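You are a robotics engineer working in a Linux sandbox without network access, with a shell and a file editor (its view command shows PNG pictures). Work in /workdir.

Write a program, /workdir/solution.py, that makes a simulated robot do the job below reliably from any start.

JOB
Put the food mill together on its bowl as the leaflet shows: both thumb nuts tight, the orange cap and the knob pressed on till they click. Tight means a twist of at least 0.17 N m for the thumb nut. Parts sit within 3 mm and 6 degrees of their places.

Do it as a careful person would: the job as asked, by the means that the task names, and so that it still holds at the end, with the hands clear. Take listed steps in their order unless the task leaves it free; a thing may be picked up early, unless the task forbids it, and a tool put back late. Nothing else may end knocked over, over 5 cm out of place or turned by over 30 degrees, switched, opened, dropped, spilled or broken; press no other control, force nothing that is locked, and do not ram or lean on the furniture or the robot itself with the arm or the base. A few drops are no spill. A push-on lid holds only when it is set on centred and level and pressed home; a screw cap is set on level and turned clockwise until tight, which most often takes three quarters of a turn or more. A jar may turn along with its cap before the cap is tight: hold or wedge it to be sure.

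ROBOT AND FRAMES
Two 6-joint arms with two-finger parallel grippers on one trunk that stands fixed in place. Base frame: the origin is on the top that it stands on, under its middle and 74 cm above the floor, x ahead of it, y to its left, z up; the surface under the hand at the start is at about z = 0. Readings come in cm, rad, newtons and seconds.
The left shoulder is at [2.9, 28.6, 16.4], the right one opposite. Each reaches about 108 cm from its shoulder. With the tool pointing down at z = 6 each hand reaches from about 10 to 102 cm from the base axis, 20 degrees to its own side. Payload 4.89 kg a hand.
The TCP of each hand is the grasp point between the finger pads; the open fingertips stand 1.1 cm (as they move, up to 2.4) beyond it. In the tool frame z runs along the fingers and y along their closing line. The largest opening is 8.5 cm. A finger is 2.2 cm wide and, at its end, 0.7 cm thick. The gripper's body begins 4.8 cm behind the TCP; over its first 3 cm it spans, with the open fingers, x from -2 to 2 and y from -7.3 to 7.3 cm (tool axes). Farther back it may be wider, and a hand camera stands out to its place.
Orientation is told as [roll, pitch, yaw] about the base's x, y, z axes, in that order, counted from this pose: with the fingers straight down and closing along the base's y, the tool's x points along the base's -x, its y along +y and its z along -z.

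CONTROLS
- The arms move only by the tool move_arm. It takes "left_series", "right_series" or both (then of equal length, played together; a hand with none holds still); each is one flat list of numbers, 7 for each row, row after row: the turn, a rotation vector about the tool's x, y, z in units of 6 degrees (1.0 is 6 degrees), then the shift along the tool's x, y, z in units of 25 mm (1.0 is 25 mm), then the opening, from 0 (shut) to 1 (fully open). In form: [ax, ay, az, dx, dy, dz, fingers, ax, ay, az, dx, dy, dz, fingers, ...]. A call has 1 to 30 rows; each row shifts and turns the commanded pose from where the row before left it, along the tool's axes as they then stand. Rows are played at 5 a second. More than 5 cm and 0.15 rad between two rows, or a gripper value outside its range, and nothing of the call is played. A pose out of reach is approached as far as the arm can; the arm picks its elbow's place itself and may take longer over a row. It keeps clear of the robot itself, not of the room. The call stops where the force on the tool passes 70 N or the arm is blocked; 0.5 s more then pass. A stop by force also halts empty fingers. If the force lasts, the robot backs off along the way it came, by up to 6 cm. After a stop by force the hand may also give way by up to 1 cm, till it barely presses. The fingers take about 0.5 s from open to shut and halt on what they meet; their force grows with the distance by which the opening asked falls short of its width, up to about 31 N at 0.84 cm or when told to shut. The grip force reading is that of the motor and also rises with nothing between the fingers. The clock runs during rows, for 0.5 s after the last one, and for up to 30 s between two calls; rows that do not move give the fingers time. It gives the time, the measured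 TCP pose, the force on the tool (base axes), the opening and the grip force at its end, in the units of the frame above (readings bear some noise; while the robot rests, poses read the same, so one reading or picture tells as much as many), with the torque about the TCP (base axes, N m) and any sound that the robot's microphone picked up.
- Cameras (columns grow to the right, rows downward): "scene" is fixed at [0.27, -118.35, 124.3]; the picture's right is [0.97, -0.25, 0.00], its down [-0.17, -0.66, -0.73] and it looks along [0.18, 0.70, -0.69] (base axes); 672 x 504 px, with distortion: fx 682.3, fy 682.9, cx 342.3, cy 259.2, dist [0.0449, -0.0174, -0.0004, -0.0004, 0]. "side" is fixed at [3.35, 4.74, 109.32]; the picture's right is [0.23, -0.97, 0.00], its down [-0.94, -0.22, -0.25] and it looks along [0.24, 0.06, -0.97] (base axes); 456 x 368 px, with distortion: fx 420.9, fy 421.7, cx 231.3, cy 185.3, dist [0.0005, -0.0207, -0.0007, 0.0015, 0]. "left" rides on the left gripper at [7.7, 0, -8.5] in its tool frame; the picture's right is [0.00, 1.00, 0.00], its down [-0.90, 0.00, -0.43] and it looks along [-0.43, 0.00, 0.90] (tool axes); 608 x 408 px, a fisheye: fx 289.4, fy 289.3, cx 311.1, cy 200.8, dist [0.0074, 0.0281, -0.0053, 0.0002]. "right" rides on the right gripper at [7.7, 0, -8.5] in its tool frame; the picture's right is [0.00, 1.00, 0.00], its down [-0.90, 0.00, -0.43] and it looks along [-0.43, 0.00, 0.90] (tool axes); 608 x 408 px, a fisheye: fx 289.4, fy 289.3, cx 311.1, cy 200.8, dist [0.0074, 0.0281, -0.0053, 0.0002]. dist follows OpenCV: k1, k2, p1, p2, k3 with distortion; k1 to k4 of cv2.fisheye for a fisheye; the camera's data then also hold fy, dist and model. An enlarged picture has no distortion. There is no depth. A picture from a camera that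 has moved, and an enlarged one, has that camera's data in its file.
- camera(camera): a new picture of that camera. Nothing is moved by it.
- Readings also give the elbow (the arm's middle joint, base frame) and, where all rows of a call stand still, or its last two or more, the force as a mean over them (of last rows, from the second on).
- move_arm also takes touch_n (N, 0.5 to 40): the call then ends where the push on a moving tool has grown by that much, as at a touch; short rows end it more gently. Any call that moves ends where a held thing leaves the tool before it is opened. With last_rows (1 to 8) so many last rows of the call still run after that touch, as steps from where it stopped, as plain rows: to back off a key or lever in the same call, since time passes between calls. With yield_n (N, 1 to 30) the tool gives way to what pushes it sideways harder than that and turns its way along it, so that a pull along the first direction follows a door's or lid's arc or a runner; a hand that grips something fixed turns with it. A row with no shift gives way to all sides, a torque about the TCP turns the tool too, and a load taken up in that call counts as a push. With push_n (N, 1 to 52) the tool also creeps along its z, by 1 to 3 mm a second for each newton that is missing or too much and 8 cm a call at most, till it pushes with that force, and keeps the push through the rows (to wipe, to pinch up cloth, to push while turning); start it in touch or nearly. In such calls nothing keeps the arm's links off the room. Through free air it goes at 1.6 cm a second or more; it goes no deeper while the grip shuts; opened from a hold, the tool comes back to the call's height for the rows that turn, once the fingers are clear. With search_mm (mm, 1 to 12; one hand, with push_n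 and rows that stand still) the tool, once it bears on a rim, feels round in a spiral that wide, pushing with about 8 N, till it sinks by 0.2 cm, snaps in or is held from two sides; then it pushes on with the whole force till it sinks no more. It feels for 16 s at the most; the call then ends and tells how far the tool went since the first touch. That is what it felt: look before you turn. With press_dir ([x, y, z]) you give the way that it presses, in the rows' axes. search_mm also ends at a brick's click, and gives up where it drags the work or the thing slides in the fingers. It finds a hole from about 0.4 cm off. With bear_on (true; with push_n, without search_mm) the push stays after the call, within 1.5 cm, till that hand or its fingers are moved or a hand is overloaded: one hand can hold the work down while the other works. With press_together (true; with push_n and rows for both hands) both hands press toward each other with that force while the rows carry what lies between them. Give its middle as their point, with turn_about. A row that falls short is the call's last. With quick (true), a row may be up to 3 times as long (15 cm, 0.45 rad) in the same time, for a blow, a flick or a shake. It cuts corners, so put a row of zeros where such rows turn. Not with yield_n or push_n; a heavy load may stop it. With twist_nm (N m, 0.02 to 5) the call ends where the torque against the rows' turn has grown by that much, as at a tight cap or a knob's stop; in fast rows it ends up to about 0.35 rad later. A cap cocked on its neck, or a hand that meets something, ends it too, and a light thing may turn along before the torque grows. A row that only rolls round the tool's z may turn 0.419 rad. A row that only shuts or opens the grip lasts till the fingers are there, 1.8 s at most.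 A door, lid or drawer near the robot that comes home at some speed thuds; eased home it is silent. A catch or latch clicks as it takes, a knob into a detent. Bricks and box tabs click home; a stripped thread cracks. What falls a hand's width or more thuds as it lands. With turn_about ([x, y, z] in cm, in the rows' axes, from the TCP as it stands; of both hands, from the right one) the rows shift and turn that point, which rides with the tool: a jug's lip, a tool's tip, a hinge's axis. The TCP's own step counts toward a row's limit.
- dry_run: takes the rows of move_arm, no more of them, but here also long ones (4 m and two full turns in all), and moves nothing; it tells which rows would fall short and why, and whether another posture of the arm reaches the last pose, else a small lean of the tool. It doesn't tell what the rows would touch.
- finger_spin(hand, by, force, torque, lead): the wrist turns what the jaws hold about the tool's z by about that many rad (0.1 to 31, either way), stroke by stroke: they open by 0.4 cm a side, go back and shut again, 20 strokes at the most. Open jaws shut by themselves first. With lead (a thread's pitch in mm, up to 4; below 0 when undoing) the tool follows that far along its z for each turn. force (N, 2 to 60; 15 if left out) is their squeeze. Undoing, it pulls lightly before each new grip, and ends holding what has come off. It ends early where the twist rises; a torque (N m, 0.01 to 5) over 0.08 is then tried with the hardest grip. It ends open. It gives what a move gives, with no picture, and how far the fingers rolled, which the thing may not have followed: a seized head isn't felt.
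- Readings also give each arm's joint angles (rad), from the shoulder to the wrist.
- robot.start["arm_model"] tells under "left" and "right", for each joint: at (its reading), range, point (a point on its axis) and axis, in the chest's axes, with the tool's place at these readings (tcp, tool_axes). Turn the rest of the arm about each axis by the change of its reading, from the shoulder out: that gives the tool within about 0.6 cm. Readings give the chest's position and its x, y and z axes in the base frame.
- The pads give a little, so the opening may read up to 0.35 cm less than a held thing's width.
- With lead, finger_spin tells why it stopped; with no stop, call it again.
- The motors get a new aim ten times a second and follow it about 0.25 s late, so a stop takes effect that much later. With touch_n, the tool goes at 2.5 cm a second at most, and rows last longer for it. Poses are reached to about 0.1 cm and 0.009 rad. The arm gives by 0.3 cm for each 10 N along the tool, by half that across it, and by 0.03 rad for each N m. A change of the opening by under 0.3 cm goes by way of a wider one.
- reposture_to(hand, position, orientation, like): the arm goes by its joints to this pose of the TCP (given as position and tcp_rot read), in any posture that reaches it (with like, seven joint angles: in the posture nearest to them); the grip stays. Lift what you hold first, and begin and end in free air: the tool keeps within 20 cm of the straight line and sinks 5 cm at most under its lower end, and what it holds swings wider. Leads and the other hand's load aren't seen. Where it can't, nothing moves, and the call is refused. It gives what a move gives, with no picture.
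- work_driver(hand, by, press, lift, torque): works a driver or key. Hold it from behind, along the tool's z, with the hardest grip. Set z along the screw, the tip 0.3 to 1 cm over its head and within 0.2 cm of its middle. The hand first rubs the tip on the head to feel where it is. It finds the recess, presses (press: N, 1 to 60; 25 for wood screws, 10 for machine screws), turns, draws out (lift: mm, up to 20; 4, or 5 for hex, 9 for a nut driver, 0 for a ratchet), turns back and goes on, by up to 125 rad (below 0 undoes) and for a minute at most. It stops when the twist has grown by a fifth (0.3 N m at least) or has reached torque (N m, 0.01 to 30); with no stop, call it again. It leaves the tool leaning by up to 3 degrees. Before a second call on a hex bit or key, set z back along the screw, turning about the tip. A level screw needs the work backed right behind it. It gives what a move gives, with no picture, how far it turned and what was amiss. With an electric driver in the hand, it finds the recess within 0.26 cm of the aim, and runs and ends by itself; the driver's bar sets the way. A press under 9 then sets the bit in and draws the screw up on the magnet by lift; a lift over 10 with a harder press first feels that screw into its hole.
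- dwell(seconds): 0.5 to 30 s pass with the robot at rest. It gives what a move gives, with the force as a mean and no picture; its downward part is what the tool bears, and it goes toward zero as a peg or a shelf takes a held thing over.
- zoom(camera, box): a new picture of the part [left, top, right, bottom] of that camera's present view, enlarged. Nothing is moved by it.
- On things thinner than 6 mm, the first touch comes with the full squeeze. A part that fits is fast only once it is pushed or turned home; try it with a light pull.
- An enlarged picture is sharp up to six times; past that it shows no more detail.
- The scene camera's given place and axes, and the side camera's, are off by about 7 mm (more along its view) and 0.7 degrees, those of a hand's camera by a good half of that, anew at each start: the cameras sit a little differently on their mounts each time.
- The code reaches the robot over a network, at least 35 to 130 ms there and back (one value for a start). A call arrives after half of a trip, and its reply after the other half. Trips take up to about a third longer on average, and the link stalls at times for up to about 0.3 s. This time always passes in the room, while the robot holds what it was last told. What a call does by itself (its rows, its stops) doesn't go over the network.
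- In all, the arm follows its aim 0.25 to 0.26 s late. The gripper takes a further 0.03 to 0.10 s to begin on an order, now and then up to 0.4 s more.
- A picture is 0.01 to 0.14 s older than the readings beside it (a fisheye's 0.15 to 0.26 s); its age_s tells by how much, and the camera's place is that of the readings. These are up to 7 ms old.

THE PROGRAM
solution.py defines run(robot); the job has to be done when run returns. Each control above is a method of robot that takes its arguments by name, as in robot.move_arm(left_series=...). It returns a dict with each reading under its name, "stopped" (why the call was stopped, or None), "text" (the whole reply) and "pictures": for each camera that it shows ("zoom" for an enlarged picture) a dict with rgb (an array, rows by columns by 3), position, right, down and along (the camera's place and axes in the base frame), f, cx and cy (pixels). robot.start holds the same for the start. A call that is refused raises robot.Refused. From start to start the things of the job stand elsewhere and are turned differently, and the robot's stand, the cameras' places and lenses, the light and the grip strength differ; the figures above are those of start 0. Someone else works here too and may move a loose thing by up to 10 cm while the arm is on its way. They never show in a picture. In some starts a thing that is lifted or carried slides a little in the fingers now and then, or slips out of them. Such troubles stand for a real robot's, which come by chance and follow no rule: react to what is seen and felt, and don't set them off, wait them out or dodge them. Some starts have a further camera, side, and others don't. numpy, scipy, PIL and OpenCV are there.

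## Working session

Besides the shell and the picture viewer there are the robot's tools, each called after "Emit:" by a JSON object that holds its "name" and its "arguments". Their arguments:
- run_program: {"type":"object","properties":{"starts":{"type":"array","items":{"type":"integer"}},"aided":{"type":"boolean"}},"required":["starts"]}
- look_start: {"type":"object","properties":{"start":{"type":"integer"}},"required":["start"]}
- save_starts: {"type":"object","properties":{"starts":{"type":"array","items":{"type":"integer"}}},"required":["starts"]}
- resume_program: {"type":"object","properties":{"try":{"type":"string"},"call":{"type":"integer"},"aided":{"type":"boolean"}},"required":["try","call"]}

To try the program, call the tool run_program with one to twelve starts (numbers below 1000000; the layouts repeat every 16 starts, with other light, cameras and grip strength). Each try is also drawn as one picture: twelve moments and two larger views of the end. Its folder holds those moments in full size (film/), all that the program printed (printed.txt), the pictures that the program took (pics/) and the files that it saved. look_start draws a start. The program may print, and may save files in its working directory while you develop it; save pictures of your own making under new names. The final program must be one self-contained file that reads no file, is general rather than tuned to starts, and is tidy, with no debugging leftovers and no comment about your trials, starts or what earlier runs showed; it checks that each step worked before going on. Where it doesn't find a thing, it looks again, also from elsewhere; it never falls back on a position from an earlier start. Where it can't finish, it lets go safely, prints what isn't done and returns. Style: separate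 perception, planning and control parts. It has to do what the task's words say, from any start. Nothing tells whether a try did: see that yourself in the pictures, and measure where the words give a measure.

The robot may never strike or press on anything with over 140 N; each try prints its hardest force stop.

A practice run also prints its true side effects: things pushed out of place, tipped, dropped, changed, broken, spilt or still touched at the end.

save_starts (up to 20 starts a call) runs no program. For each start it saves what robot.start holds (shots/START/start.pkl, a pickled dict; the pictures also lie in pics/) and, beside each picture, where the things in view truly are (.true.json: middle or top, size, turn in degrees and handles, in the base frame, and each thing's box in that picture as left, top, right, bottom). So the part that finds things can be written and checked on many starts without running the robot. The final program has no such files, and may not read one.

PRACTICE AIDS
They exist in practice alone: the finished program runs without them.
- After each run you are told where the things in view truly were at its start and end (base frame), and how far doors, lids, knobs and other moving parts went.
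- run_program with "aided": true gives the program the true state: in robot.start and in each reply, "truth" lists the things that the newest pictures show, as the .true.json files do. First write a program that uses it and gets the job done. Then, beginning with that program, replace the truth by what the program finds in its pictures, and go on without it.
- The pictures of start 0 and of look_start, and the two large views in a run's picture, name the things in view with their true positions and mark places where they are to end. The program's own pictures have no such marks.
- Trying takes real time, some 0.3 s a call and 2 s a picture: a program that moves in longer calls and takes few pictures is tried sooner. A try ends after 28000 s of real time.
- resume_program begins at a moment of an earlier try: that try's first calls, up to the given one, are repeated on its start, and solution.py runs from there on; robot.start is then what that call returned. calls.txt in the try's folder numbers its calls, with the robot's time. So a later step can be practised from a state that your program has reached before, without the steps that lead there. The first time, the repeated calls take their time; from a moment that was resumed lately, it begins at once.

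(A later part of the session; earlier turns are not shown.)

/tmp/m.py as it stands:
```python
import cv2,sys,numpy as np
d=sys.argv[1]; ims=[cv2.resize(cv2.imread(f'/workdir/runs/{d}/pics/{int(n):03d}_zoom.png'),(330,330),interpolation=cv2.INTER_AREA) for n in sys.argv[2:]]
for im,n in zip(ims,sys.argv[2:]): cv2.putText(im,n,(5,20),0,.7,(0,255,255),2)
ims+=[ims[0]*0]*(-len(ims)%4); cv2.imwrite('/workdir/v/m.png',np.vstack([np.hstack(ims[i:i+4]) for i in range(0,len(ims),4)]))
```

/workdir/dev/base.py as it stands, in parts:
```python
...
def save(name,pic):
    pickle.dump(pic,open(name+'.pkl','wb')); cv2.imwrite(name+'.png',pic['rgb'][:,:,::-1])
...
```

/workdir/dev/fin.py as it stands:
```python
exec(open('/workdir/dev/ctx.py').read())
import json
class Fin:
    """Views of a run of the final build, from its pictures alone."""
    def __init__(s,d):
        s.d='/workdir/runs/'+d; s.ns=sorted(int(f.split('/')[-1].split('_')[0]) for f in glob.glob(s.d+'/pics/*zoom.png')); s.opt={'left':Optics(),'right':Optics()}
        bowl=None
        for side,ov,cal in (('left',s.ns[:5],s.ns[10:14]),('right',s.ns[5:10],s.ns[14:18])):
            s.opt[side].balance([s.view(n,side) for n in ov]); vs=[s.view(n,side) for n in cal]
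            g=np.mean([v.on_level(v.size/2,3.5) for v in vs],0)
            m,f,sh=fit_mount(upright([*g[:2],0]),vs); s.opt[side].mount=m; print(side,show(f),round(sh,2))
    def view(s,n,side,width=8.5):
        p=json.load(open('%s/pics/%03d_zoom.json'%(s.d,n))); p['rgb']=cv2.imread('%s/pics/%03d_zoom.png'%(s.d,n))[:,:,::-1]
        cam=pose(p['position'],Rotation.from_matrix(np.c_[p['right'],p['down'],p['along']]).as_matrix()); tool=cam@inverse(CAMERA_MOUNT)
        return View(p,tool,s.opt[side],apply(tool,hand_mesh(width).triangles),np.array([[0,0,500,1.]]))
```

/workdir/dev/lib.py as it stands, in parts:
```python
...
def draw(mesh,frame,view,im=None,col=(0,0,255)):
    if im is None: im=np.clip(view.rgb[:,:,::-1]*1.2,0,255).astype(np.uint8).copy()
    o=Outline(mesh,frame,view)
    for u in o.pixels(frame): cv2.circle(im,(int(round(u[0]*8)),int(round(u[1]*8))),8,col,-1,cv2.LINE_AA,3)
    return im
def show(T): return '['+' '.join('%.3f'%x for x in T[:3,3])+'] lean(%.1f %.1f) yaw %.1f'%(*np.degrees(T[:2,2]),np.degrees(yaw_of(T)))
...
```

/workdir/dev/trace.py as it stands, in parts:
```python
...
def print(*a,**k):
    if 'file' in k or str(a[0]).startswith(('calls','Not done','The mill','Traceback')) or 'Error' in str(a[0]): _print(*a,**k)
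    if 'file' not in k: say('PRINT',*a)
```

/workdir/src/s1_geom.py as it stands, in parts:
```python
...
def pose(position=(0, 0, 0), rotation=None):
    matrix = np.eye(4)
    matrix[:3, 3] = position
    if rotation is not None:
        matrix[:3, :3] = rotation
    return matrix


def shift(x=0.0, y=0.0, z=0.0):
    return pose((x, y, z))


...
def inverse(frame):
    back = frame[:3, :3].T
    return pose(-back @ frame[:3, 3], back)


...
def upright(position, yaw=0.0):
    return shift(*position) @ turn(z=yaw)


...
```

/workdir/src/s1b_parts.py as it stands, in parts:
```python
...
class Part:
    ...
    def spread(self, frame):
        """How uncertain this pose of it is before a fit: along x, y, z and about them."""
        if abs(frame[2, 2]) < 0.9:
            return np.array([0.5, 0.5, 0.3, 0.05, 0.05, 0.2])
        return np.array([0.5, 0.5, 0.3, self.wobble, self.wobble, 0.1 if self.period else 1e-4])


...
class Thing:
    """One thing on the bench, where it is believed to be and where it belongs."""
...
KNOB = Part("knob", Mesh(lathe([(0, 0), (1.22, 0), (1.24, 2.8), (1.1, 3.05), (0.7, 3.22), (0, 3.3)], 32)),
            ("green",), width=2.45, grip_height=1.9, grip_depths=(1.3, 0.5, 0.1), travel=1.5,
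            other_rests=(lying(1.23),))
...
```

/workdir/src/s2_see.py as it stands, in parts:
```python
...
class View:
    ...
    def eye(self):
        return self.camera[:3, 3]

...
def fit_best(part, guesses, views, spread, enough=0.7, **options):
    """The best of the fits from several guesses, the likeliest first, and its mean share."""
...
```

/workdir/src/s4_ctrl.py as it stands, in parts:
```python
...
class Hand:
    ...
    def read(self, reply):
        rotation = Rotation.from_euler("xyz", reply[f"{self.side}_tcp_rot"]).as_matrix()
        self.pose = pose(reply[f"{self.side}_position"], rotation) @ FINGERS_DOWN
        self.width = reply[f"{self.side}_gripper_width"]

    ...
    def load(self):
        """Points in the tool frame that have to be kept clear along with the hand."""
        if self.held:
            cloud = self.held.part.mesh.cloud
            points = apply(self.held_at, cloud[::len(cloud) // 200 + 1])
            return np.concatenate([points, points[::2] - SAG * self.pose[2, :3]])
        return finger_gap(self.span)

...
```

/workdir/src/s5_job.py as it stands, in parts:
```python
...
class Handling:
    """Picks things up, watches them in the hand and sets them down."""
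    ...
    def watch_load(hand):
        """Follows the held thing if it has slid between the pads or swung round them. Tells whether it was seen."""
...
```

Emit:
{"name": "run_program", "arguments": {"starts": [88,89,90,91,92,93,94,95,96,97,98,99]}}

```text
start 88: the program ran to its end; ended at 1107 s after 536 calls; force stops 0; side effects: none; picture: runs/038_start88/film.png
truly, at the start (base frame, cm): puree bowl middle [28.7, 13.7, 3.5], turned 146.0 degrees; mill hopper middle [33.3, 46.2, 4.6], turned -93.0 degrees; sieve disc middle [28.8, 32.5, 1.7], turned -93.0 degrees; mill paddle middle [41.7, -7.5, 5.1], turned 177.0 degrees; spacer sleeve middle [42.4, 6.4, 1.8], turned 47.0 degrees; bridge bar middle [30.0, -13.0, 1.6], turned -90.0 degrees; mill crank middle [16.7, -1.1, 1.2], turned -55.0 degrees; thumb nut middle [15.8, -13.1, 0.8], turned 127.0 degrees; thumb nut middle [45.3, -17.0, 0.8], turned -124.0 degrees; shaft cap middle [39.6, -19.7, 1.2], turned -58.0 degrees; crank knob middle [41.4, 14.5, 1.7], turned 135.0 degrees; crank tray middle [33.0, -13.0, 1.2], turned -90.0 degrees; food mill leaflet middle [57.6, 10.9, 13.3], turned -90.0 degrees; hopper tray middle [33.4, 41.0, 0.6], turned -93.0 degrees
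truly, at the end (base frame, cm): puree bowl middle [28.6, 13.8, 3.5], turned 147.0 degrees; mill hopper middle [28.6, 10.4, 9.4], turned 2.0 degrees; sieve disc middle [28.5, 13.8, 6.9], turned -136.0 degrees; mill paddle middle [27.4, 13.8, 10.6], turned 0.0 degrees; spacer sleeve middle [28.5, 13.8, 10.4], turned 80.0 degrees; bridge bar middle [28.6, 13.9, 12.5], turned 2.0 degrees; mill crank middle [30.9, 13.8, 14.1], turned 1.0 degrees; thumb nut middle [36.2, 14.0, 13.6], turned -135.0 degrees; thumb nut middle [20.8, 13.6, 13.6], turned -175.0 degrees; shaft cap middle [28.5, 13.8, 15.1], turned -10.0 degrees; crank knob middle [33.2, 13.8, 15.7], turned -169.0 degrees; hopper tray middle [33.4, 41.0, 0.6], turned -93.0 degrees; folded yellow baby t-shirt middle [22.0, -60.5, 3.0], turned -89.0 degrees; folded yellow baby t-shirt middle [22.8, -60.2, 1.0], turned -91.0 degrees; crank tray middle [33.0, -13.0, 1.2], turned -90.0 degrees
The mill is assembled.

start 89: the program ran to its end; ended at 1720 s after 1000 calls; force stops 0; side effects: none; picture: runs/038_start89/film.png
truly, at the start (base frame, cm): puree bowl middle [26.2, 9.6, 3.5], turned -165.0 degrees; mill hopper middle [26.6, 39.1, 4.6], turned -90.0 degrees; sieve disc middle [23.1, 25.1, 1.7], turned -90.0 degrees; mill paddle middle [14.4, -16.4, 4.8], turned 166.0 degrees; spacer sleeve middle [27.5, -2.2, 1.8], turned 0.0 degrees; bridge bar middle [25.0, -18.0, 1.6], turned -90.0 degrees; mill crank middle [28.1, -35.4, 1.2], turned -173.0 degrees; thumb nut middle [33.7, -18.2, 1.2], turned 24.0 degrees; thumb nut middle [16.5, -1.7, 0.8], turned 58.0 degrees; shaft cap middle [34.3, -23.9, 1.2], turned 54.0 degrees; crank knob middle [15.3, -28.1, 1.7], turned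 169.0 degrees; crank tray middle [28.0, -18.0, 1.2], turned -90.0 degrees; food mill leaflet middle [52.4, 3.1, 13.3], turned -88.0 degrees
truly, at the end (base frame, cm): puree bowl middle [26.1, 9.6, 3.5], turned -165.0 degrees; mill hopper middle [27.5, 6.5, 9.4], turned 27.0 degrees; sieve disc middle [25.9, 9.5, 6.9], turned -108.0 degrees; mill paddle middle [25.0, 8.9, 10.6], turned 29.0 degrees; spacer sleeve middle [26.0, 9.5, 10.4], turned 17.0 degrees; bridge bar middle [26.0, 9.5, 12.5], turned 26.0 degrees; mill crank middle [28.1, 10.7, 14.1], turned 29.0 degrees; thumb nut middle [19.1, 6.1, 13.6], turned 51.0 degrees; thumb nut middle [32.9, 13.0, 13.6], turned 68.0 degrees; shaft cap middle [26.0, 9.5, 15.1], turned 86.0 degrees; crank knob middle [30.1, 11.8, 15.8], turned 61.0 degrees; hopper tray middle [27.0, 33.9, 0.6], turned -90.0 degrees; crank tray middle [28.0, -18.0, 1.2], turned -90.0 degrees; folded yellow baby t-shirt middle [17.0, -65.5, 3.0], turned -89.0 degrees; folded yellow baby t-shirt middle [17.8, -65.2, 1.0], turned -91.0 degrees
knob: it does not click
knob: it does not click
knob: it does not click
knob: it does not click
knob: it does not click
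knob: it does not click
knob: it does not click
Stopped: gave up on the knob.
Not done: orange cap.

start 90: the program ran to its end; ended at 1039 s after 537 calls; force stops 0; side effects: none; picture: runs/038_start90/film.png
truly, at the start (base frame, cm): puree bowl middle [23.7, 8.4, 3.5], turned -129.0 degrees; mill hopper middle [38.3, 40.1, 4.6], turned -88.0 degrees; sieve disc middle [35.2, 26.0, 1.7], turned -88.0 degrees; mill paddle middle [45.7, 1.8, 4.7], turned -173.0 degrees; spacer sleeve middle [48.4, 12.2, 1.8], turned -37.0 degrees; bridge bar middle [35.0, -18.0, 1.6], turned -90.0 degrees; mill crank middle [19.0, -24.0, 1.2], turned -118.0 degrees; thumb nut middle [25.8, -14.8, 0.8], turned -19.0 degrees; thumb nut middle [24.5, -3.1, 0.8], turned -9.0 degrees; shaft cap middle [45.4, -8.4, 1.2], turned -38.0 degrees; crank knob middle [20.5, -30.5, 1.7], turned 175.0 degrees; food mill leaflet middle [62.9, 15.2, 13.3], turned -90.0 degrees; crank tray middle [38.0, -18.0, 1.2], turned -90.0 degrees; hopper tray middle [38.9, 35.0, 0.6], turned -88.0 degrees
truly, at the end (base frame, cm): puree bowl middle [23.7, 8.4, 3.5], turned -129.0 degrees; mill hopper middle [24.8, 11.6, 9.4], turned 161.0 degrees; sieve disc middle [23.8, 8.3, 6.9], turned -122.0 degrees; mill paddle middle [24.9, 7.9, 10.6], turned 159.0 degrees; spacer sleeve middle [23.7, 8.3, 10.4], turned -58.0 degrees; bridge bar middle [23.7, 8.3, 12.5], turned 160.0 degrees; mill crank middle [21.5, 9.2, 14.1], turned 159.0 degrees; thumb nut middle [31.0, 5.8, 13.6], turned -6.0 degrees; thumb nut middle [16.4, 10.8, 13.6], turned 25.0 degrees; shaft cap middle [23.7, 8.3, 15.2], turned -59.0 degrees; crank knob middle [19.3, 10.1, 15.6], turned 151.0 degrees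; hopper tray middle [38.9, 35.0, 0.6], turned -88.0 degrees; crank tray middle [38.0, -18.0, 1.2], turned -90.0 degrees; folded yellow baby t-shirt middle [27.0, -65.5, 3.0], turned -89.0 degrees; folded yellow baby t-shirt middle [27.8, -65.2, 1.0], turned -91.0 degrees
The mill is assembled.

start 91: the program ran to its end; ended at 1009 s after 493 calls; force stops 0; side effects: none; picture: runs/038_start91/film.png
truly, at the start (base frame, cm): puree bowl middle [24.5, 3.1, 3.5], turned -81.0 degrees; mill hopper middle [36.4, 39.5, 4.6], turned 165.0 degrees; sieve disc middle [30.6, 18.6, 1.7], turned -88.0 degrees; mill paddle middle [37.5, -16.3, 5.1], turned -90.0 degrees; spacer sleeve middle [29.5, -7.0, 1.8], turned -116.0 degrees; bridge bar middle [30.0, -23.0, 1.6], turned -90.0 degrees; mill crank middle [43.2, -40.3, 1.2], turned -75.0 degrees; thumb nut middle [38.9, 3.9, 0.8], turned 49.0 degrees; thumb nut middle [15.2, -16.6, 0.8], turned -43.0 degrees; shaft cap middle [20.6, -16.2, 0.8], turned 176.0 degrees; crank knob middle [37.7, -28.1, 2.1], turned 95.0 degrees; food mill leaflet middle [57.9, 1.5, 13.3], turned -90.0 degrees; crank tray middle [33.0, -23.0, 1.2], turned -90.0 degrees; hopper tray middle [34.3, 27.5, 0.6], turned -88.0 degrees; folded yellow baby t-shirt middle [22.0, -70.5, 3.0], turned -89.0 degrees; folded yellow baby t-shirt middle [22.8, -70.2, 1.0], turned -91.0 degrees
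truly, at the end (base frame, cm): puree bowl middle [24.6, 3.1, 3.5], turned -81.0 degrees; mill hopper middle [25.1, 6.5, 9.4], turned 170.0 degrees; sieve disc middle [24.6, 3.1, 6.9], turned -113.0 degrees; mill paddle middle [25.7, 2.9, 10.6], turned 168.0 degrees; spacer sleeve middle [24.5, 3.1, 10.4], turned -129.0 degrees; bridge bar middle [24.5, 3.2, 12.5], turned 170.0 degrees; mill crank middle [22.2, 3.6, 14.1], turned 168.0 degrees; thumb nut middle [32.1, 1.8, 13.6], turned 9.0 degrees; thumb nut middle [16.9, 4.5, 13.6], turned -42.0 degrees; shaft cap middle [24.5, 3.2, 15.2], turned -132.0 degrees; crank knob middle [19.9, 4.1, 15.6], turned 132.0 degrees; hopper tray middle [34.3, 27.5, 0.6], turned -88.0 degrees; crank tray middle [33.0, -23.0, 1.2], turned -90.0 degrees; folded yellow baby t-shirt middle [22.0, -70.5, 3.0], turned -89.0 degrees; folded yellow baby t-shirt middle [22.8, -70.2, 1.0], turned -91.0 degrees
The mill is assembled.

start 92: the program ran to its end; ended at 1284 s after 682 calls; force stops 0; side effects: none; picture: runs/038_start92/film.png
truly, at the start (base frame, cm): puree bowl middle [37.6, 16.6, 3.5], turned -93.0 degrees; mill hopper middle [34.0, 49.1, 4.6], turned -91.0 degrees; sieve disc middle [34.2, 32.6, 1.7], turned -91.0 degrees; mill paddle middle [21.8, 13.1, 4.7], turned 81.0 degrees; spacer sleeve middle [38.9, -8.6, 2.2], turned 148.0 degrees; bridge bar middle [34.6, -13.9, 1.6], turned -89.0 degrees; mill crank middle [17.5, -20.7, 1.2], turned 19.0 degrees; thumb nut middle [25.9, 20.6, 0.8], turned 1.0 degrees; thumb nut middle [34.0, 6.9, 0.8], turned -90.0 degrees; shaft cap middle [35.6, -35.7, 0.8], turned 70.0 degrees; crank knob middle [46.0, 1.3, 1.7], turned 145.0 degrees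; hopper tray middle [38.3, 41.3, 0.6], turned -91.0 degrees; food mill leaflet middle [61.8, 11.5, 13.3], turned -87.0 degrees; crank tray middle [37.6, -13.8, 1.2], turned -89.0 degrees
truly, at the end (base frame, cm): puree bowl middle [37.7, 16.5, 3.5], turned -93.0 degrees; mill hopper middle [35.2, 14.1, 9.4], turned -46.0 degrees; sieve disc middle [37.8, 16.5, 6.9], turned -29.0 degrees; mill paddle middle [37.0, 17.4, 10.6], turned -48.0 degrees; spacer sleeve middle [37.8, 16.6, 10.4], turned 160.0 degrees; bridge bar middle [37.7, 16.5, 12.5], turned -46.0 degrees; mill crank middle [39.3, 14.8, 14.1], turned -48.0 degrees; thumb nut middle [32.3, 22.1, 13.6], turned -36.0 degrees; thumb nut middle [43.0, 11.0, 13.6], turned -155.0 degrees; shaft cap middle [37.7, 16.6, 15.2], turned 128.0 degrees; crank knob middle [40.9, 13.1, 15.7], turned 83.0 degrees; hopper tray middle [38.3, 41.3, 0.6], turned -91.0 degrees; folded yellow baby t-shirt middle [27.0, -60.5, 3.0], turned -89.0 degrees; folded yellow baby t-shirt middle [27.8, -60.2, 1.0], turned -91.0 degrees; crank tray middle [37.6, -13.8, 1.2], turned -89.0 degrees; yellow baby t-shirt middle [6.2, -62.8, 3.1]
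sieve disc: the sieve disc is no longer where it was
crank: the crank is no longer where it was
crank: the crank is no longer where it was
The mill is assembled.

start 93: the program ran to its end; ended at 1086 s after 551 calls; force stops 0; side effects: none; picture: runs/038_start93/film.png
truly, at the start (base frame, cm): puree bowl middle [19.4, 8.3, 3.5], turned 69.0 degrees; mill hopper middle [28.7, 41.8, 4.6], turned -178.0 degrees; sieve disc middle [29.4, 25.1, 1.7], turned -86.0 degrees; mill paddle middle [37.5, -11.3, 5.1], turned -90.0 degrees; spacer sleeve middle [21.3, -2.6, 1.8], turned -7.0 degrees; bridge bar middle [30.0, -18.0, 1.6], turned -90.0 degrees; mill crank middle [51.4, -18.9, 1.2], turned 170.0 degrees; thumb nut middle [16.9, -20.1, 0.8], turned -159.0 degrees; thumb nut middle [36.2, 3.9, 0.8], turned -129.0 degrees; shaft cap middle [24.6, -27.6, 1.2], turned 65.0 degrees; crank knob middle [17.2, -7.6, 1.7], turned 126.0 degrees; food mill leaflet middle [58.1, 6.7, 13.3], turned -89.0 degrees; hopper tray middle [32.8, 34.2, 0.6], turned -86.0 degrees; crank tray middle [33.0, -18.0, 1.2], turned -90.0 degrees
truly, at the end (base frame, cm): puree bowl middle [19.2, 8.3, 3.5], turned 70.0 degrees; mill hopper middle [18.7, 4.8, 9.4], turned -7.0 degrees; sieve disc middle [19.1, 8.3, 6.9], turned -108.0 degrees; mill paddle middle [18.0, 8.4, 10.6], turned -5.0 degrees; spacer sleeve middle [19.1, 8.2, 10.4], turned -13.0 degrees; bridge bar middle [19.2, 8.2, 12.5], turned -8.0 degrees; mill crank middle [21.5, 8.0, 14.1], turned -5.0 degrees; thumb nut middle [26.8, 7.2, 13.6], turned -99.0 degrees; thumb nut middle [11.5, 9.2, 13.6], turned -150.0 degrees; shaft cap middle [19.1, 8.3, 15.1], turned 104.0 degrees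; crank knob middle [23.8, 7.8, 15.7], turned 163.0 degrees; hopper tray middle [32.8, 34.2, 0.6], turned -86.0 degrees; crank tray middle [33.1, -17.9, 1.2], turned -90.0 degrees; folded yellow baby t-shirt middle [22.0, -65.5, 3.0], turned -89.0 degrees; folded yellow baby t-shirt middle [22.8, -65.2, 1.0], turned -91.0 degrees
The mill is assembled.

start 94: the program ran to its end; ended at 1030 s after 526 calls; force stops 0; side effects: none; picture: runs/038_start94/film.png
truly, at the start (base frame, cm): puree bowl middle [30.7, -4.4, 3.5], turned -88.0 degrees; mill hopper middle [38.2, 27.5, 4.6], turned -88.0 degrees; sieve disc middle [35.1, 13.4, 1.7], turned -88.0 degrees; mill paddle middle [59.9, -34.5, 4.7], turned -83.0 degrees; spacer sleeve middle [48.8, -1.5, 1.8], turned -10.0 degrees; bridge bar middle [35.0, -28.0, 1.6], turned -90.0 degrees; mill crank middle [17.1, -4.8, 1.2], turned 87.0 degrees; thumb nut middle [45.4, -10.5, 0.8], turned -166.0 degrees; thumb nut middle [22.3, -14.8, 0.8], turned 71.0 degrees; shaft cap middle [43.3, -2.9, 0.8], turned 22.0 degrees; crank knob middle [39.8, -21.0, 2.1], turned -7.0 degrees; crank tray middle [38.0, -28.0, 1.2], turned -90.0 degrees; food mill leaflet middle [62.6, -3.5, 13.3], turned -91.0 degrees; hopper tray middle [38.8, 22.3, 0.6], turned -88.0 degrees
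truly, at the end (base frame, cm): puree bowl middle [30.8, -4.3, 3.5], turned -88.0 degrees; mill hopper middle [30.8, -0.9, 9.4], turned 179.0 degrees; sieve disc middle [30.8, -4.3, 6.9], turned -149.0 degrees; mill paddle middle [32.0, -4.4, 10.6], turned 178.0 degrees; spacer sleeve middle [30.8, -4.3, 10.4], turned -26.0 degrees; bridge bar middle [30.8, -4.3, 12.5], turned 179.0 degrees; mill crank middle [28.4, -4.2, 14.1], turned 178.0 degrees; thumb nut middle [23.0, -4.1, 13.6], turned -173.0 degrees; thumb nut middle [38.4, -4.5, 13.6], turned 65.0 degrees; shaft cap middle [30.8, -4.3, 15.2], turned -100.0 degrees; crank knob middle [26.1, -4.1, 15.6], turned 22.0 degrees; crank tray middle [38.0, -28.0, 1.2], turned -90.0 degrees; hopper tray middle [38.8, 22.3, 0.6], turned -88.0 degrees
The mill is assembled.

start 95: the program ran to its end; ended at 1325 s after 659 calls; force stops 0; side effects: none; picture: runs/038_start95/film.png
truly, at the start (base frame, cm): puree bowl middle [23.4, 4.7, 3.5], turned -6.0 degrees; mill hopper middle [38.3, 46.1, 4.6], turned 104.0 degrees; sieve disc middle [34.6, 28.0, 1.7], turned -88.0 degrees; mill paddle middle [45.4, -12.2, 5.1], turned -177.0 degrees; spacer sleeve middle [36.2, -34.7, 1.8], turned -14.0 degrees; bridge bar middle [35.0, -18.0, 1.6], turned -90.0 degrees; mill crank middle [41.1, 12.0, 1.2], turned 160.0 degrees; thumb nut middle [29.3, 15.5, 0.8], turned 4.0 degrees; thumb nut middle [22.0, -22.2, 0.8], turned -30.0 degrees; shaft cap middle [43.7, 1.7, 0.8], turned -75.0 degrees; crank knob middle [39.5, -1.9, 1.7], turned -179.0 degrees; food mill leaflet middle [61.8, 4.4, 13.3], turned -91.0 degrees; hopper tray middle [38.3, 36.9, 0.6], turned -88.0 degrees; crank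 tray middle [38.0, -18.0, 1.2], turned -90.0 degrees
truly, at the end (base frame, cm): puree bowl middle [23.3, 4.6, 3.5], turned -11.0 degrees; mill hopper middle [23.9, 8.0, 9.4], turned 170.0 degrees; sieve disc middle [23.4, 4.6, 6.9], turned -128.0 degrees; mill paddle middle [24.5, 4.3, 10.6], turned 166.0 degrees; spacer sleeve middle [23.4, 4.6, 10.4], turned 51.0 degrees; bridge bar middle [23.3, 4.6, 12.5], turned 170.0 degrees; mill crank middle [21.1, 5.2, 14.1], turned 166.0 degrees; thumb nut middle [30.9, 3.3, 13.6], turned -43.0 degrees; thumb nut middle [15.7, 5.9, 13.6], turned -5.0 degrees; shaft cap middle [23.4, 4.6, 15.1], turned -86.0 degrees; crank knob middle [18.8, 5.7, 15.7], turned -160.0 degrees; hopper tray middle [38.3, 36.9, 0.6], turned -88.0 degrees; crank tray middle [38.0, -18.0, 1.2], turned -90.0 degrees; folded yellow baby t-shirt middle [27.0, -65.5, 3.0], turned -89.0 degrees; folded yellow baby t-shirt middle [27.8, -65.2, 1.0], turned -91.0 degrees
thumb nut: the thumb nut is no longer where it was
The mill is assembled.

start 96: the program ran to its end; ended at 1058 s after 550 calls; force stops 0; side effects: none; picture: runs/038_start96/film.png
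truly, at the start (base frame, cm): puree bowl middle [27.5, 8.9, 3.5], turned 100.0 degrees; mill hopper middle [42.8, 44.4, 4.6], turned 131.0 degrees; sieve disc middle [35.6, 24.8, 1.7], turned -90.0 degrees; mill paddle middle [12.3, -10.9, 4.7], turned 161.0 degrees; spacer sleeve middle [25.8, -35.4, 1.8], turned -9.0 degrees; bridge bar middle [35.0, -18.0, 1.6], turned -90.0 degrees; mill crank middle [42.7, 1.8, 1.2], turned -59.0 degrees; thumb nut middle [50.6, -18.3, 0.8], turned 64.0 degrees; thumb nut middle [44.4, 12.8, 0.8], turned -160.0 degrees; shaft cap middle [30.6, -34.2, 0.8], turned 89.0 degrees; crank knob middle [26.9, -2.2, 1.7], turned 168.0 degrees; crank tray middle [38.0, -18.0, 1.2], turned -90.0 degrees; food mill leaflet middle [62.5, 7.4, 13.3], turned -91.0 degrees; hopper tray middle [39.6, 33.7, 0.6], turned -90.0 degrees
truly, at the end (base frame, cm): puree bowl middle [27.5, 8.9, 3.5], turned 99.0 degrees; mill hopper middle [28.1, 12.2, 9.4], turned 169.0 degrees; sieve disc middle [27.6, 8.7, 6.9], turned -129.0 degrees; mill paddle middle [28.6, 8.5, 10.6], turned 167.0 degrees; spacer sleeve middle [27.5, 8.7, 10.4], turned 51.0 degrees; bridge bar middle [27.4, 8.8, 12.5], turned 169.0 degrees; mill crank middle [25.1, 9.3, 14.1], turned 167.0 degrees; thumb nut middle [19.9, 10.3, 13.6], turned 106.0 degrees; thumb nut middle [35.0, 7.3, 13.6], turned 160.0 degrees; shaft cap middle [27.4, 8.7, 15.2], turned 151.0 degrees; crank knob middle [22.8, 9.8, 15.6], turned 138.0 degrees; hopper tray middle [39.6, 33.7, 0.6], turned -90.0 degrees; crank tray middle [38.0, -18.0, 1.2], turned -90.0 degrees; folded yellow baby t-shirt middle [27.0, -65.5, 3.0], turned -89.0 degrees; folded yellow baby t-shirt middle [27.8, -65.2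, 1.0], turned -91.0 degrees
The mill is assembled.

start 97: the program ran to its end; ended at 1118 s after 573 calls; force stops 0; side effects: none; picture: runs/038_start97/film.png
truly, at the start (base frame, cm): puree bowl middle [22.8, 7.1, 3.5], turned -18.0 degrees; mill hopper middle [37.1, 39.5, 4.6], turned -95.0 degrees; sieve disc middle [32.4, 25.9, 1.7], turned -95.0 degrees; mill paddle middle [46.0, -32.5, 5.1], turned 11.0 degrees; spacer sleeve middle [40.4, -24.1, 2.2], turned -68.0 degrees; bridge bar middle [35.0, -23.0, 1.6], turned -90.0 degrees; mill crank middle [42.7, 4.0, 1.2], turned 179.0 degrees; thumb nut middle [20.5, -24.6, 0.8], turned 101.0 degrees; thumb nut middle [22.8, -10.4, 0.8], turned 26.0 degrees; shaft cap middle [47.3, -9.4, 0.8], turned -148.0 degrees; crank knob middle [19.5, -32.5, 1.7], turned -109.0 degrees; crank tray middle [38.0, -23.0, 1.2], turned -90.0 degrees; food mill leaflet middle [61.9, 1.5, 13.3], turned -92.0 degrees; hopper tray middle [37.1, 34.3, 0.6], turned -95.0 degrees
truly, at the end (base frame, cm): puree bowl middle [22.9, 7.1, 3.5], turned -18.0 degrees; mill hopper middle [24.1, 10.3, 9.4], turned 160.0 degrees; sieve disc middle [23.1, 7.0, 6.9], turned -146.0 degrees; mill paddle middle [24.1, 6.6, 10.6], turned 161.0 degrees; spacer sleeve middle [23.0, 7.0, 10.4], turned -14.0 degrees; bridge bar middle [23.0, 7.1, 12.5], turned 160.0 degrees; mill crank middle [20.8, 7.8, 14.1], turned 161.0 degrees; thumb nut middle [30.2, 4.4, 13.6], turned 90.0 degrees; thumb nut middle [15.7, 9.7, 13.6], turned 24.0 degrees; shaft cap middle [23.0, 7.1, 15.2], turned 162.0 degrees; crank knob middle [18.5, 8.5, 15.6], turned -103.0 degrees; hopper tray middle [37.1, 34.3, 0.6], turned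 -95.0 degrees; crank tray middle [38.0, -23.0, 1.2], turned -90.0 degrees; folded yellow baby t-shirt middle [27.0, -70.5, 3.0], turned -89.0 degrees; folded yellow baby t-shirt middle [27.8, -70.2, 1.0], turned -91.0 degrees
thumb nut: the thumb nut is no longer where it was
The mill is assembled.

start 98: the program ran to its end; ended at 1087 s after 523 calls; force stops 0; side effects: none; picture: runs/038_start98/film.png
truly, at the start (base frame, cm): puree bowl middle [30.5, 14.9, 3.5], turned -179.0 degrees; mill hopper middle [43.3, 51.5, 4.6], turned 159.0 degrees; sieve disc middle [35.6, 32.4, 1.7], turned -89.0 degrees; mill paddle middle [44.5, 1.1, 4.9], turned 95.0 degrees; spacer sleeve middle [41.5, -9.0, 2.2], turned -119.0 degrees; bridge bar middle [35.0, -13.0, 1.6], turned -90.0 degrees; mill crank middle [15.5, -0.5, 1.2], turned 171.0 degrees; thumb nut middle [45.9, 14.6, 0.8], turned 2.0 degrees; thumb nut middle [23.4, -3.5, 0.8], turned 180.0 degrees; shaft cap middle [25.5, -20.8, 0.8], turned 180.0 degrees; crank knob middle [50.3, -19.1, 1.7], turned -99.0 degrees; hopper tray middle [39.5, 41.3, 0.6], turned -89.0 degrees; crank tray middle [38.0, -13.0, 1.2], turned -90.0 degrees; food mill leaflet middle [62.2, 7.8, 13.3], turned -90.0 degrees
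truly, at the end (base frame, cm): puree bowl middle [30.6, 14.8, 3.5], turned -179.0 degrees; mill hopper middle [29.6, 11.5, 9.4], turned -18.0 degrees; sieve disc middle [30.5, 14.7, 6.9], turned -123.0 degrees; mill paddle middle [29.4, 15.0, 10.6], turned -16.0 degrees; spacer sleeve middle [30.6, 14.7, 10.4], turned -105.0 degrees; bridge bar middle [30.7, 14.8, 12.5], turned -18.0 degrees; mill crank middle [32.9, 14.0, 14.1], turned -16.0 degrees; thumb nut middle [38.0, 12.3, 13.6], turned 3.0 degrees; thumb nut middle [23.4, 17.1, 13.6], turned -12.0 degrees; shaft cap middle [30.6, 14.7, 15.2], turned -121.0 degrees; crank knob middle [35.1, 13.4, 15.6], turned -60.0 degrees; hopper tray middle [39.5, 41.3, 0.6], turned -89.0 degrees; folded yellow baby t-shirt middle [27.0, -60.5, 3.0], turned -89.0 degrees; folded yellow baby t-shirt middle [27.8, -60.2, 1.0], turned -91.0 degrees; crank tray middle [38.0, -13.0, 1.2], turned -90.0 degrees; yellow baby t-shirt middle [6.2, -62.8, 3.1]
The mill is assembled.

start 99: the program ran to its end; ended at 1021 s after 528 calls; force stops 0; side effects: none; picture: runs/038_start99/film.png
truly, at the start (base frame, cm): puree bowl middle [27.5, 8.0, 3.5], turned -18.0 degrees; mill hopper middle [38.4, 44.4, 4.6], turned -95.0 degrees; sieve disc middle [33.5, 30.8, 1.7], turned -95.0 degrees; mill paddle middle [42.8, 7.5, 4.7], turned -51.0 degrees; spacer sleeve middle [43.9, -26.8, 2.2], turned -76.0 degrees; bridge bar middle [35.0, -18.0, 1.6], turned -90.0 degrees; mill crank middle [50.0, -20.0, 1.7], turned 5.0 degrees; thumb nut middle [12.7, -12.9, 0.8], turned -19.0 degrees; thumb nut middle [40.0, -9.3, 1.2], turned -119.0 degrees; shaft cap middle [47.3, -34.7, 0.8], turned -160.0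 degrees; crank knob middle [22.8, -14.6, 1.7], turned -10.0 degrees; food mill leaflet middle [62.5, 7.4, 13.3], turned -91.0 degrees; crank tray middle [38.0, -18.0, 1.2], turned -90.0 degrees; hopper tray middle [38.3, 39.2, 0.6], turned -95.0 degrees
truly, at the end (base frame, cm): puree bowl middle [27.6, 8.0, 3.5], turned -18.0 degrees; mill hopper middle [28.2, 11.3, 9.4], turned 170.0 degrees; sieve disc middle [27.7, 7.9, 6.9], turned -135.0 degrees; mill paddle middle [28.9, 7.7, 10.6], turned 168.0 degrees; spacer sleeve middle [27.7, 7.9, 10.4], turned -27.0 degrees; bridge bar middle [27.6, 7.9, 12.5], turned 170.0 degrees; mill crank middle [25.4, 8.4, 14.1], turned 168.0 degrees; thumb nut middle [35.2, 6.6, 13.6], turned -55.0 degrees; thumb nut middle [20.1, 9.2, 13.6], turned -89.0 degrees; shaft cap middle [27.7, 7.9, 15.2], turned -96.0 degrees; crank knob middle [23.1, 8.9, 15.6], turned 10.0 degrees; hopper tray middle [38.3, 39.2, 0.6], turned -95.0 degrees; crank tray middle [38.0, -18.0, 1.2], turned -90.0 degrees; folded yellow baby t-shirt middle [27.0, -65.5, 3.0], turned -89.0 degrees; folded yellow baby t-shirt middle [27.8, -65.2, 1.0], turned -91.0 degrees
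crank: it cannot be gripped
The mill is assembled.
```

```bash
cd /workdir; cp solution.py /tmp/solution_038.py; rm -rf src_bak_037; cp -r src src_bak_038; grep -l "HEARD.*pop" runs/*/trace.txt; for f in $(grep -l "HEARD.*pop" runs/*/trace.txt | head -4); do echo == $f; grep -B4 -A12 "HEARD.*pop" $f | grep "HEARD\|press\|PRINT" | cut -c1-130 | head -16; done; awk '$1>440 && $1<640 {printf "%s:%s%s ",$1,$2,substr($4,1,1)}' runs/038_start89/calls.txt; echo; ls runs/038_start89/pics | grep png | tr '\n' ' ' | sed 's/_zoom.png//g' | cut -c500-900
```

```text
runs/030_start51/trace.txt
== runs/030_start51/trace.txt
#553 t1136 PRINT knob: the mill is not where it was
#554 t1144 HEARD pop
#556 t1148 HEARD pop
441:997.4m 442:998.5d 443:998.6z 444:1001.0m 445:1002.0m 446:1003.4m 447:1004.6m 448:1005.7d 449:1005.8z 450:1012.7m 451:1015.4m 452:1021.9m 453:1023.3m 454:1024.3d 455:1024.5z 456:1026.7m 457:1027.8m 458:1029.4m 459:1032.5m 460:1033.6d 461:1033.7z 462:1036.4d 463:1036.5z 464:1036.7z 465:1037.9m 466:1039.0m 467:1040.2m 468:1043.3m 469:1044.7m 470:1046.0m 471:1047.4m 472:1048.6m 473:1055.2m 474:1056.7m 475:1057.8d 476:1058.0z 477:1058.1z 478:1061.3m 479:1062.5d 480:1062.5z 481:1062.7z 482:1066.2m 483:1071.5m 484:1072.6d 485:1072.7z 486:1072.8z 487:1075.3m 488:1076.5d 489:1076.5z 490:1078.7m 491:1081.7m 492:1082.8d 493:1082.9z 494:1084.8m 495:1085.8m 496:1087.2m 497:1088.6m 498:1089.7d 499:1089.8z 500:1095.1m 501:1096.2d 502:1096.3z 503:1097.4d 504:1097.5z 505:1097.7z 506:1098.7m 507:1099.8m 508:1100.8m 509:1101.8m 510:1103.8m 511:1105.2m 512:1106.2m 513:1107.7m 514:1108.9m 515:1110.0m 516:1111.0m 517:1112.0m 518:1114.4m 519:1115.8m 520:1117.2m 521:1118.6m 522:1120.2m 523:1121.7m 524:1122.8d 525:1122.9z 526:1123.0z 527:1126.5m 528:1127.6d 529:1127.7z 530:1127.8z 531:1133.1m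 532:1134.2d 533:1134.3z 534:1134.4z 535:1139.6m 536:1140.7d 537:1140.8z 538:1146.3m 539:1147.9m 540:1149.1d 541:1149.2z 542:1151.5m 543:1152.5m 544:1153.9m 545:1155.2m 546:1156.3d 547:1156.4z 548:1162.8m 549:1163.9d 550:1164.0z 551:1165.1d 552:1165.3z 553:1165.4z 554:1166.5m 555:1167.5m 556:1168.6m 557:1169.6m 558:1171.2m 559:1172.2m 560:1173.2m 561:1174.3m 562:1175.6m 563:1176.6m 564:1177.6m 565:1178.7m 566:1180.0m 567:1181.0m 568:1182.0m 569:1183.0m 570:1184.4m 571:1185.4m 572:1186.4m 573:1187.4m 574:1188.8m 575:1189.8m 576:1190.8m 577:1191.8m 578:1193.1m 579:1194.1m 580:1195.1m 581:1196.1m 582:1197.4m 583:1198.4m 584:1199.4m 585:1200.5m 586:1202.7m 587:1204.3m 588:1205.5m 589:1208.4m 590:1209.5d 591:1209.6z 592:1209.7z 593:1212.8m 594:1213.9d 595:1214.0z 596:1214.1z 597:1217.7m 598:1221.0m 599:1222.1d 600:1222.4z 601:1222.5z 602:1225.6m 603:1226.7d 604:1226.8z 605:1226.9z 606:1228.5m 607:1231.3m 608:1232.4m 609:1233.4m 610:1234.5m 611:1236.6m 612:1238.0m 613:1239.4m 614:1240.9m 615:1242.3m 616:1243.9m 617:1245.2m 618:1246.2m 619:1247.3m 620:1248.3m 621:1250.2m 622:1251.6m 623:1253.0m 624:1254.4m 625:1255.8m 626:1257.5m 627:1260.3m 628:1262.1m 629:1263.2d 630:1263.3z 631:1264.6m 632:1265.7d 633:1265.8z 634:1266.0z 635:1268.2m 636:1269.3d 637:1269.4z 638:1269.6z 639:1271.8m 
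 392 398 407 408 411 415 421 427 433 435 453 454 457 458 462 465 469 476 484 485 488 492 498 505 511 513 514 526 527 530 531 535 536 540 544 550 553 555 556 576 577 580 581 585 586 589 593 599 602 604 605 644 645 648 649 653 654 657 658 684 687 688 691 692 696 699 700 703 704 708 709 712 713 716 717 720 721 747 750 751 754 755 759 762 763 766 767 771 772 775 776 779 780 783 784 811 814 815 818 819 
```

```bash
cd /workdir; python3 /tmp/m.py 038_start89 577 581 599 602 604 605 644 645 648 649 654 658; grep -h -A3 -B8 "HEARD" runs/034_start73/trace.txt | cut -c1-150 | tail -32
```

```text
#549 t1247 pick(right,orange cap,[-0.00 -0.00 2.68] lean(0.0 0.0) yaw -150.0,.) -> None w1.79 held [34.45 -23.95 3.46] lean(0.0 0.2) yaw -0.1
#552 t1254 watch_load(right) -> True w1.79 held [26.26 9.72 18.64] lean(-0.1 -0.3) yaw 22.9
#554 t1255 refit(hopper,.,0.05) -> ([26.35 9.76 5.20] lean(0.0 0.0) yaw 22.7 0.72) hopper was [26.36 9.78 5.20] lean(0.0 0.0) yaw 22.7
#554 t1255 glance(right,(0 0 6)) -> True hopper [26.35 9.76 5.20] lean(0.0 0.0) yaw 22.7 sc0.72
#555 t1255 line_up(right,[26.38 9.82 14.26] lean(0.0 0.0) yaw 22.7) -> [26.29 9.76 14.26] lean(0.0 0.0) yaw 22.7 w1.79 held [26.26 9.72 18.64] lean(-0
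#559 t1261 feel_down(1.90) -> True z17.12 F[ 0.2 -0.3  0.5] [26.32 9.81 14.41] lean(-0.1 -0.3) yaw 22.9 
#559 t1261 insert(right,[26.29 9.76 14.26] lean(0.0 0.0) yaw 22.7) -> None w1.79 held [26.32 9.81 14.41] lean(-0.1 -0.3) yaw 22.9
#561 t1263 > press_on(right,orange cap)
#567 t1271 HEARD snap
#567 t1271 feel_down(1.20) -> True z18.39 F[-0.7 -0.5 -0.4]  snap
#568 t1273 press_on(right,orange cap) -> None 
#576 t1280 follow_crank(.) -> None crank [26.30 9.73 12.83] lean(3.2 1.3) yaw 20.5 sc0.69
--
#593 t1309 pick(right,knob,[0.74 0.00 2.64] lean(-40.5 0.0) yaw 180.0,.) -> None w2.41 held [15.21 -28.08 3.07] lean(0.0 -0.1) yaw -0.4
#596 t1316 watch_load(right) -> True w2.41 held [30.67 11.44 18.60] lean(0.2 -0.0) yaw -112.2
#598 t1318 refit(hopper,.,0.05) -> ([26.31 9.73 5.20] lean(0.0 -0.0) yaw 24.8 0.76) hopper was [26.36 9.73 5.20] lean(0.0 0.0) yaw 22.7
#598 t1318 glance(right,(0 0 6)) -> True hopper [26.31 9.73 5.20] lean(0.0 0.0) yaw 24.8 sc0.73
#599 t1318 line_up(right,[30.68 11.37 13.88] lean(0.0 0.0) yaw -112.3) -> [30.67 11.46 13.88] lean(0.0 0.0) yaw -110.2 w2.41 held [30.67 11.44 18.60] 
#604 t1325 feel_down(2.40) -> True z16.62 F[ 0.9 -0.5  1.4] [30.71 11.47 13.96] lean(-0.2 -0.0) yaw -110.2 
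#604 t1325 insert(right,[30.67 11.46 13.88] lean(0.0 0.0) yaw -110.2) -> None w2.41 held [30.71 11.47 13.96] lean(-0.2 -0.0) yaw -110.2
#606 t1327 > press_on(right,knob)
#612 t1340 HEARD snap
#612 t1340 feel_down(1.20) -> True z19.55 F[-0.3  0.   1.1]  snap
#613 t1342 press_on(right,knob) -> None 
#621 t1349 follow_crank(.) -> None crank [26.31 9.64 12.83] lean(3.1 1.5) yaw 22.4 sc0.69
```

View /workdir/v/m.png

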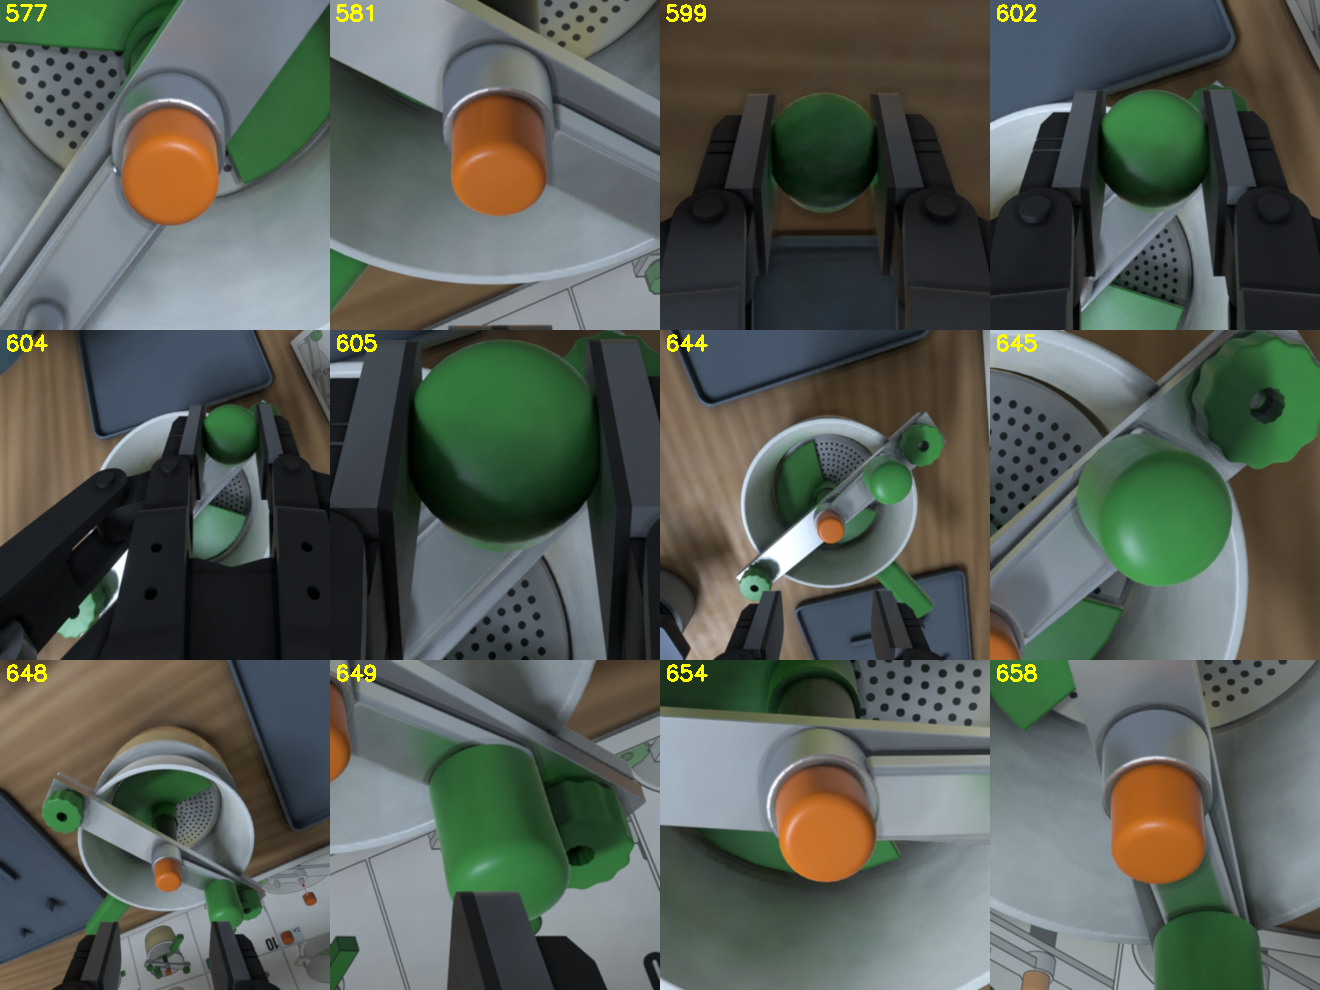

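```bash
cd /workdir; for f in $(grep -il "pop" runs/0[012]*/printed.txt runs/0[012]*/trace.txt 2>/dev/null); do echo == $f; grep -n -i "pop\|snap" $f | cut -c1-260 | head -12; done; python3 - <<'E'
import pickle
log=pickle.load(open('/workdir/runs/030_start51/log.pkl','rb'))
for i,(n,k,r) in enumerate(log):
    if r.get('heard'): print(i,n,repr(r['heard']),r['stopped'],r['right_position'],r['left_position'])
E
grep -A40 "HEARD pop" runs/030_start51/trace.txt | grep "HEARD\|PRINT\|press_on" | cut -c1-120 | head
```

```text
== runs/019_start0/printed.txt
19:  #37 t711 push 14 d[-0.017 -0.026 -0.212] r[-0.40 -0.05 0.04] [27.69 8.57 17.01] lean(-0.3 -2.2) yaw 53.5 F [1.0, 1.0, 12.9] T [0.1, -0.07, 0.04] w 1.81 31.1  {'heard': 'snap'}
25:  #43 t722 open [27.75 8.61 16.75] lean(-0.3 -2.3) yaw 53.6 F [-0.5, 0.4, 0.3] T [0.02, -0.03, 0.0] w 2.95 0.1  {'heard': 'pop'}
46:  #82 t778 push 36 d[-0.012 -0.078 -0.746] r[-0.22 1.40 0.13] [22.90 8.60 16.21] lean(-9.4 -12.1) yaw 59.3 F [-3.7, -4.3, 34.4] T [-0.31, -0.58, -0.07] w 2.39 29.8  {'heard': 'snap'}
== runs/020_start0/printed.txt
3:  #7 t713 touch d[-0.061 -0.018 -0.028] r[0.00 0.00 0.06] [27.89 8.91 18.29] lean(-0.0 -0.0) yaw 53.7 F [-0.6, 0.0, 0.2] T [0.0, 0.04, -0.03] w 0.0 24.4 stopped in row 4 (right hand): the force on the tool changed by as muc {'heard': 'snap'}
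34:  #62 t787 push 9 d[0.010 0.046 0.204] r[0.00 -0.23 0.17] [23.24 9.07 19.52] lean(-0.1 -0.2) yaw 58.6 F [-2.4, 0.3, 7.6] T [-0.04, 0.07, -0.03] w 0.01 21.0  {'heard': 'pop'}
== runs/022_start0/printed.txt
4:push 1.5 -0.08 xyz [22.87  8.84 19.65] F [-0.74 -0.09  1.59] tilt cap,knob,crank [1, 4, 4] snap
24:push 18 0 xyz [22.89  8.95 19.45] F [-4.62 -0.59 17.37] tilt cap,knob,crank [5, 7, 7] pop
450 move_arm 'snap' stopped in row 7 (right hand): the force on the tool changed by as much as was asked; the commanded pose now lies on the row's line, as far along as the tool got [27.68, 8.51, 18.38] [27.04, 36.89, 30.05]
491 move_arm 'snap' stopped in row 7 (right hand): the force on the tool changed by as much as was asked; the commanded pose now lies on the row's line, as far along as the tool got [23.23, 9.65, 19.6] [27.04, 36.89, 30.05]
554 move_arm 'pop' None [27.12, -36.91, 29.96] [21.25, -4.79, 9.89]
556 move_arm 'pop' stopped in row 3 (left hand): the force on the tool changed by as much as was asked; the commanded pose now lies on the row's line, as far along as the tool got [27.12, -36.92, 29.95] [19.95, -6.08, 5.53]
#554 t1144 HEARD pop
#556 t1148 HEARD pop
#615 t1248 PRINT knob: the fingers met something on the way to the knob
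```

```bash
cd /workdir; cat > dev/q6.py <<'E'
exec(open('/workdir/dev/fin.py').read())
F=Fin('038_start89'); 
vs=[F.view(n,'right',w) for n,w in((586,0),(589,0),(593,4.15))]
f,sh=fit_best(KNOB,[upright([15.3,-28.1,0])],vs,KNOB.spread(np.eye(4))); print(show(f),sh)
class H: pass
h=H(); h.held=Thing(KNOB); v=F.view(599,'right',2.4); h.held_at=inverse(shift(z=-3)@v.tool)@f; ims=[]
_fp=fit_pose
def fit_pose(part,guess,views,*a,**k):
    r=_fp(part,guess,views,*a,**k); print('   ',show(guess),'->',show(r[0]),r[1]); return r
for n in (599,602):
    v=F.view(n,'right',2.4); h.pose=v.tool; h.look=lambda *a,**k:v
    print(n,show(v.tool),Handling.watch_load(h),show(h.pose@h.held_at)); ims.append(draw(KNOB.mesh,h.pose@h.held_at,v))
save(ims,'m',2,500)
E
OMP_NUM_THREADS=1 python3 dev/q6.py; for f in runs/03[46]_*/trace.txt; do grep -A400 "pick(.*knob" $f | grep "line_up\|insert" | tail -2 | sed -E 's/.*(line_up|insert)\([a-z]+,\[[^]]*\][^>]*-> /\1 /' | awk '{if($1=="line_up")g=$4; else printf "%.2f ", $7-g}'; done; echo; grep -h "HEARD snap" -A1 runs/03[0-6]_*/trace.txt | grep -v HEARD | grep "^#" | awk '{print $3}' | sed -E 's/feel_down\((1.[3-9]|2|0).*/fd_insert/' | sort | uniq -c
```

```text
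left [26.093 9.609 -0.009] lean(0.0 0.0) yaw 0.0 0.74
right [26.186 9.596 -0.013] lean(0.0 0.0) yaw 0.0 0.74
[15.267 -28.173 0.000] lean(0.5 -0.1) yaw 0.0 0.7721290341938728
    [15.267 -28.173 3.000] lean(0.5 -0.1) yaw 0.0 -> [15.286 -28.183 2.861] lean(-0.2 -0.2) yaw -0.0 [0.933]
599 [16.161 -28.182 5.765] lean(-40.8 0.2) yaw -179.6 True [15.267 -28.173 3.000] lean(0.5 -0.1) yaw 0.0
    [30.029 11.583 18.843] lean(0.4 -0.8) yaw -108.0 -> [30.008 11.573 18.763] lean(0.6 -0.1) yaw -108.0 [0.822]
602 [29.777 10.720 21.606] lean(12.3 38.9) yaw 71.6 True [30.029 11.583 18.843] lean(0.4 -0.8) yaw -108.0
-0.03 0.20 0.14 0.00 -0.39 0.15 0.11 0.05 0.08 0.13 0.18 -0.08 0.10 0.30 0.09 0.19 0.02 0.13 
     24 fd_insert
     36 feel_down(1.20)
      8 follow_crank(.)
      1 inspect(left,orange
      1 inspect(right,orange
      8 press(12,.)
      1 press(2.50,.)
      4 press(8,.)
```

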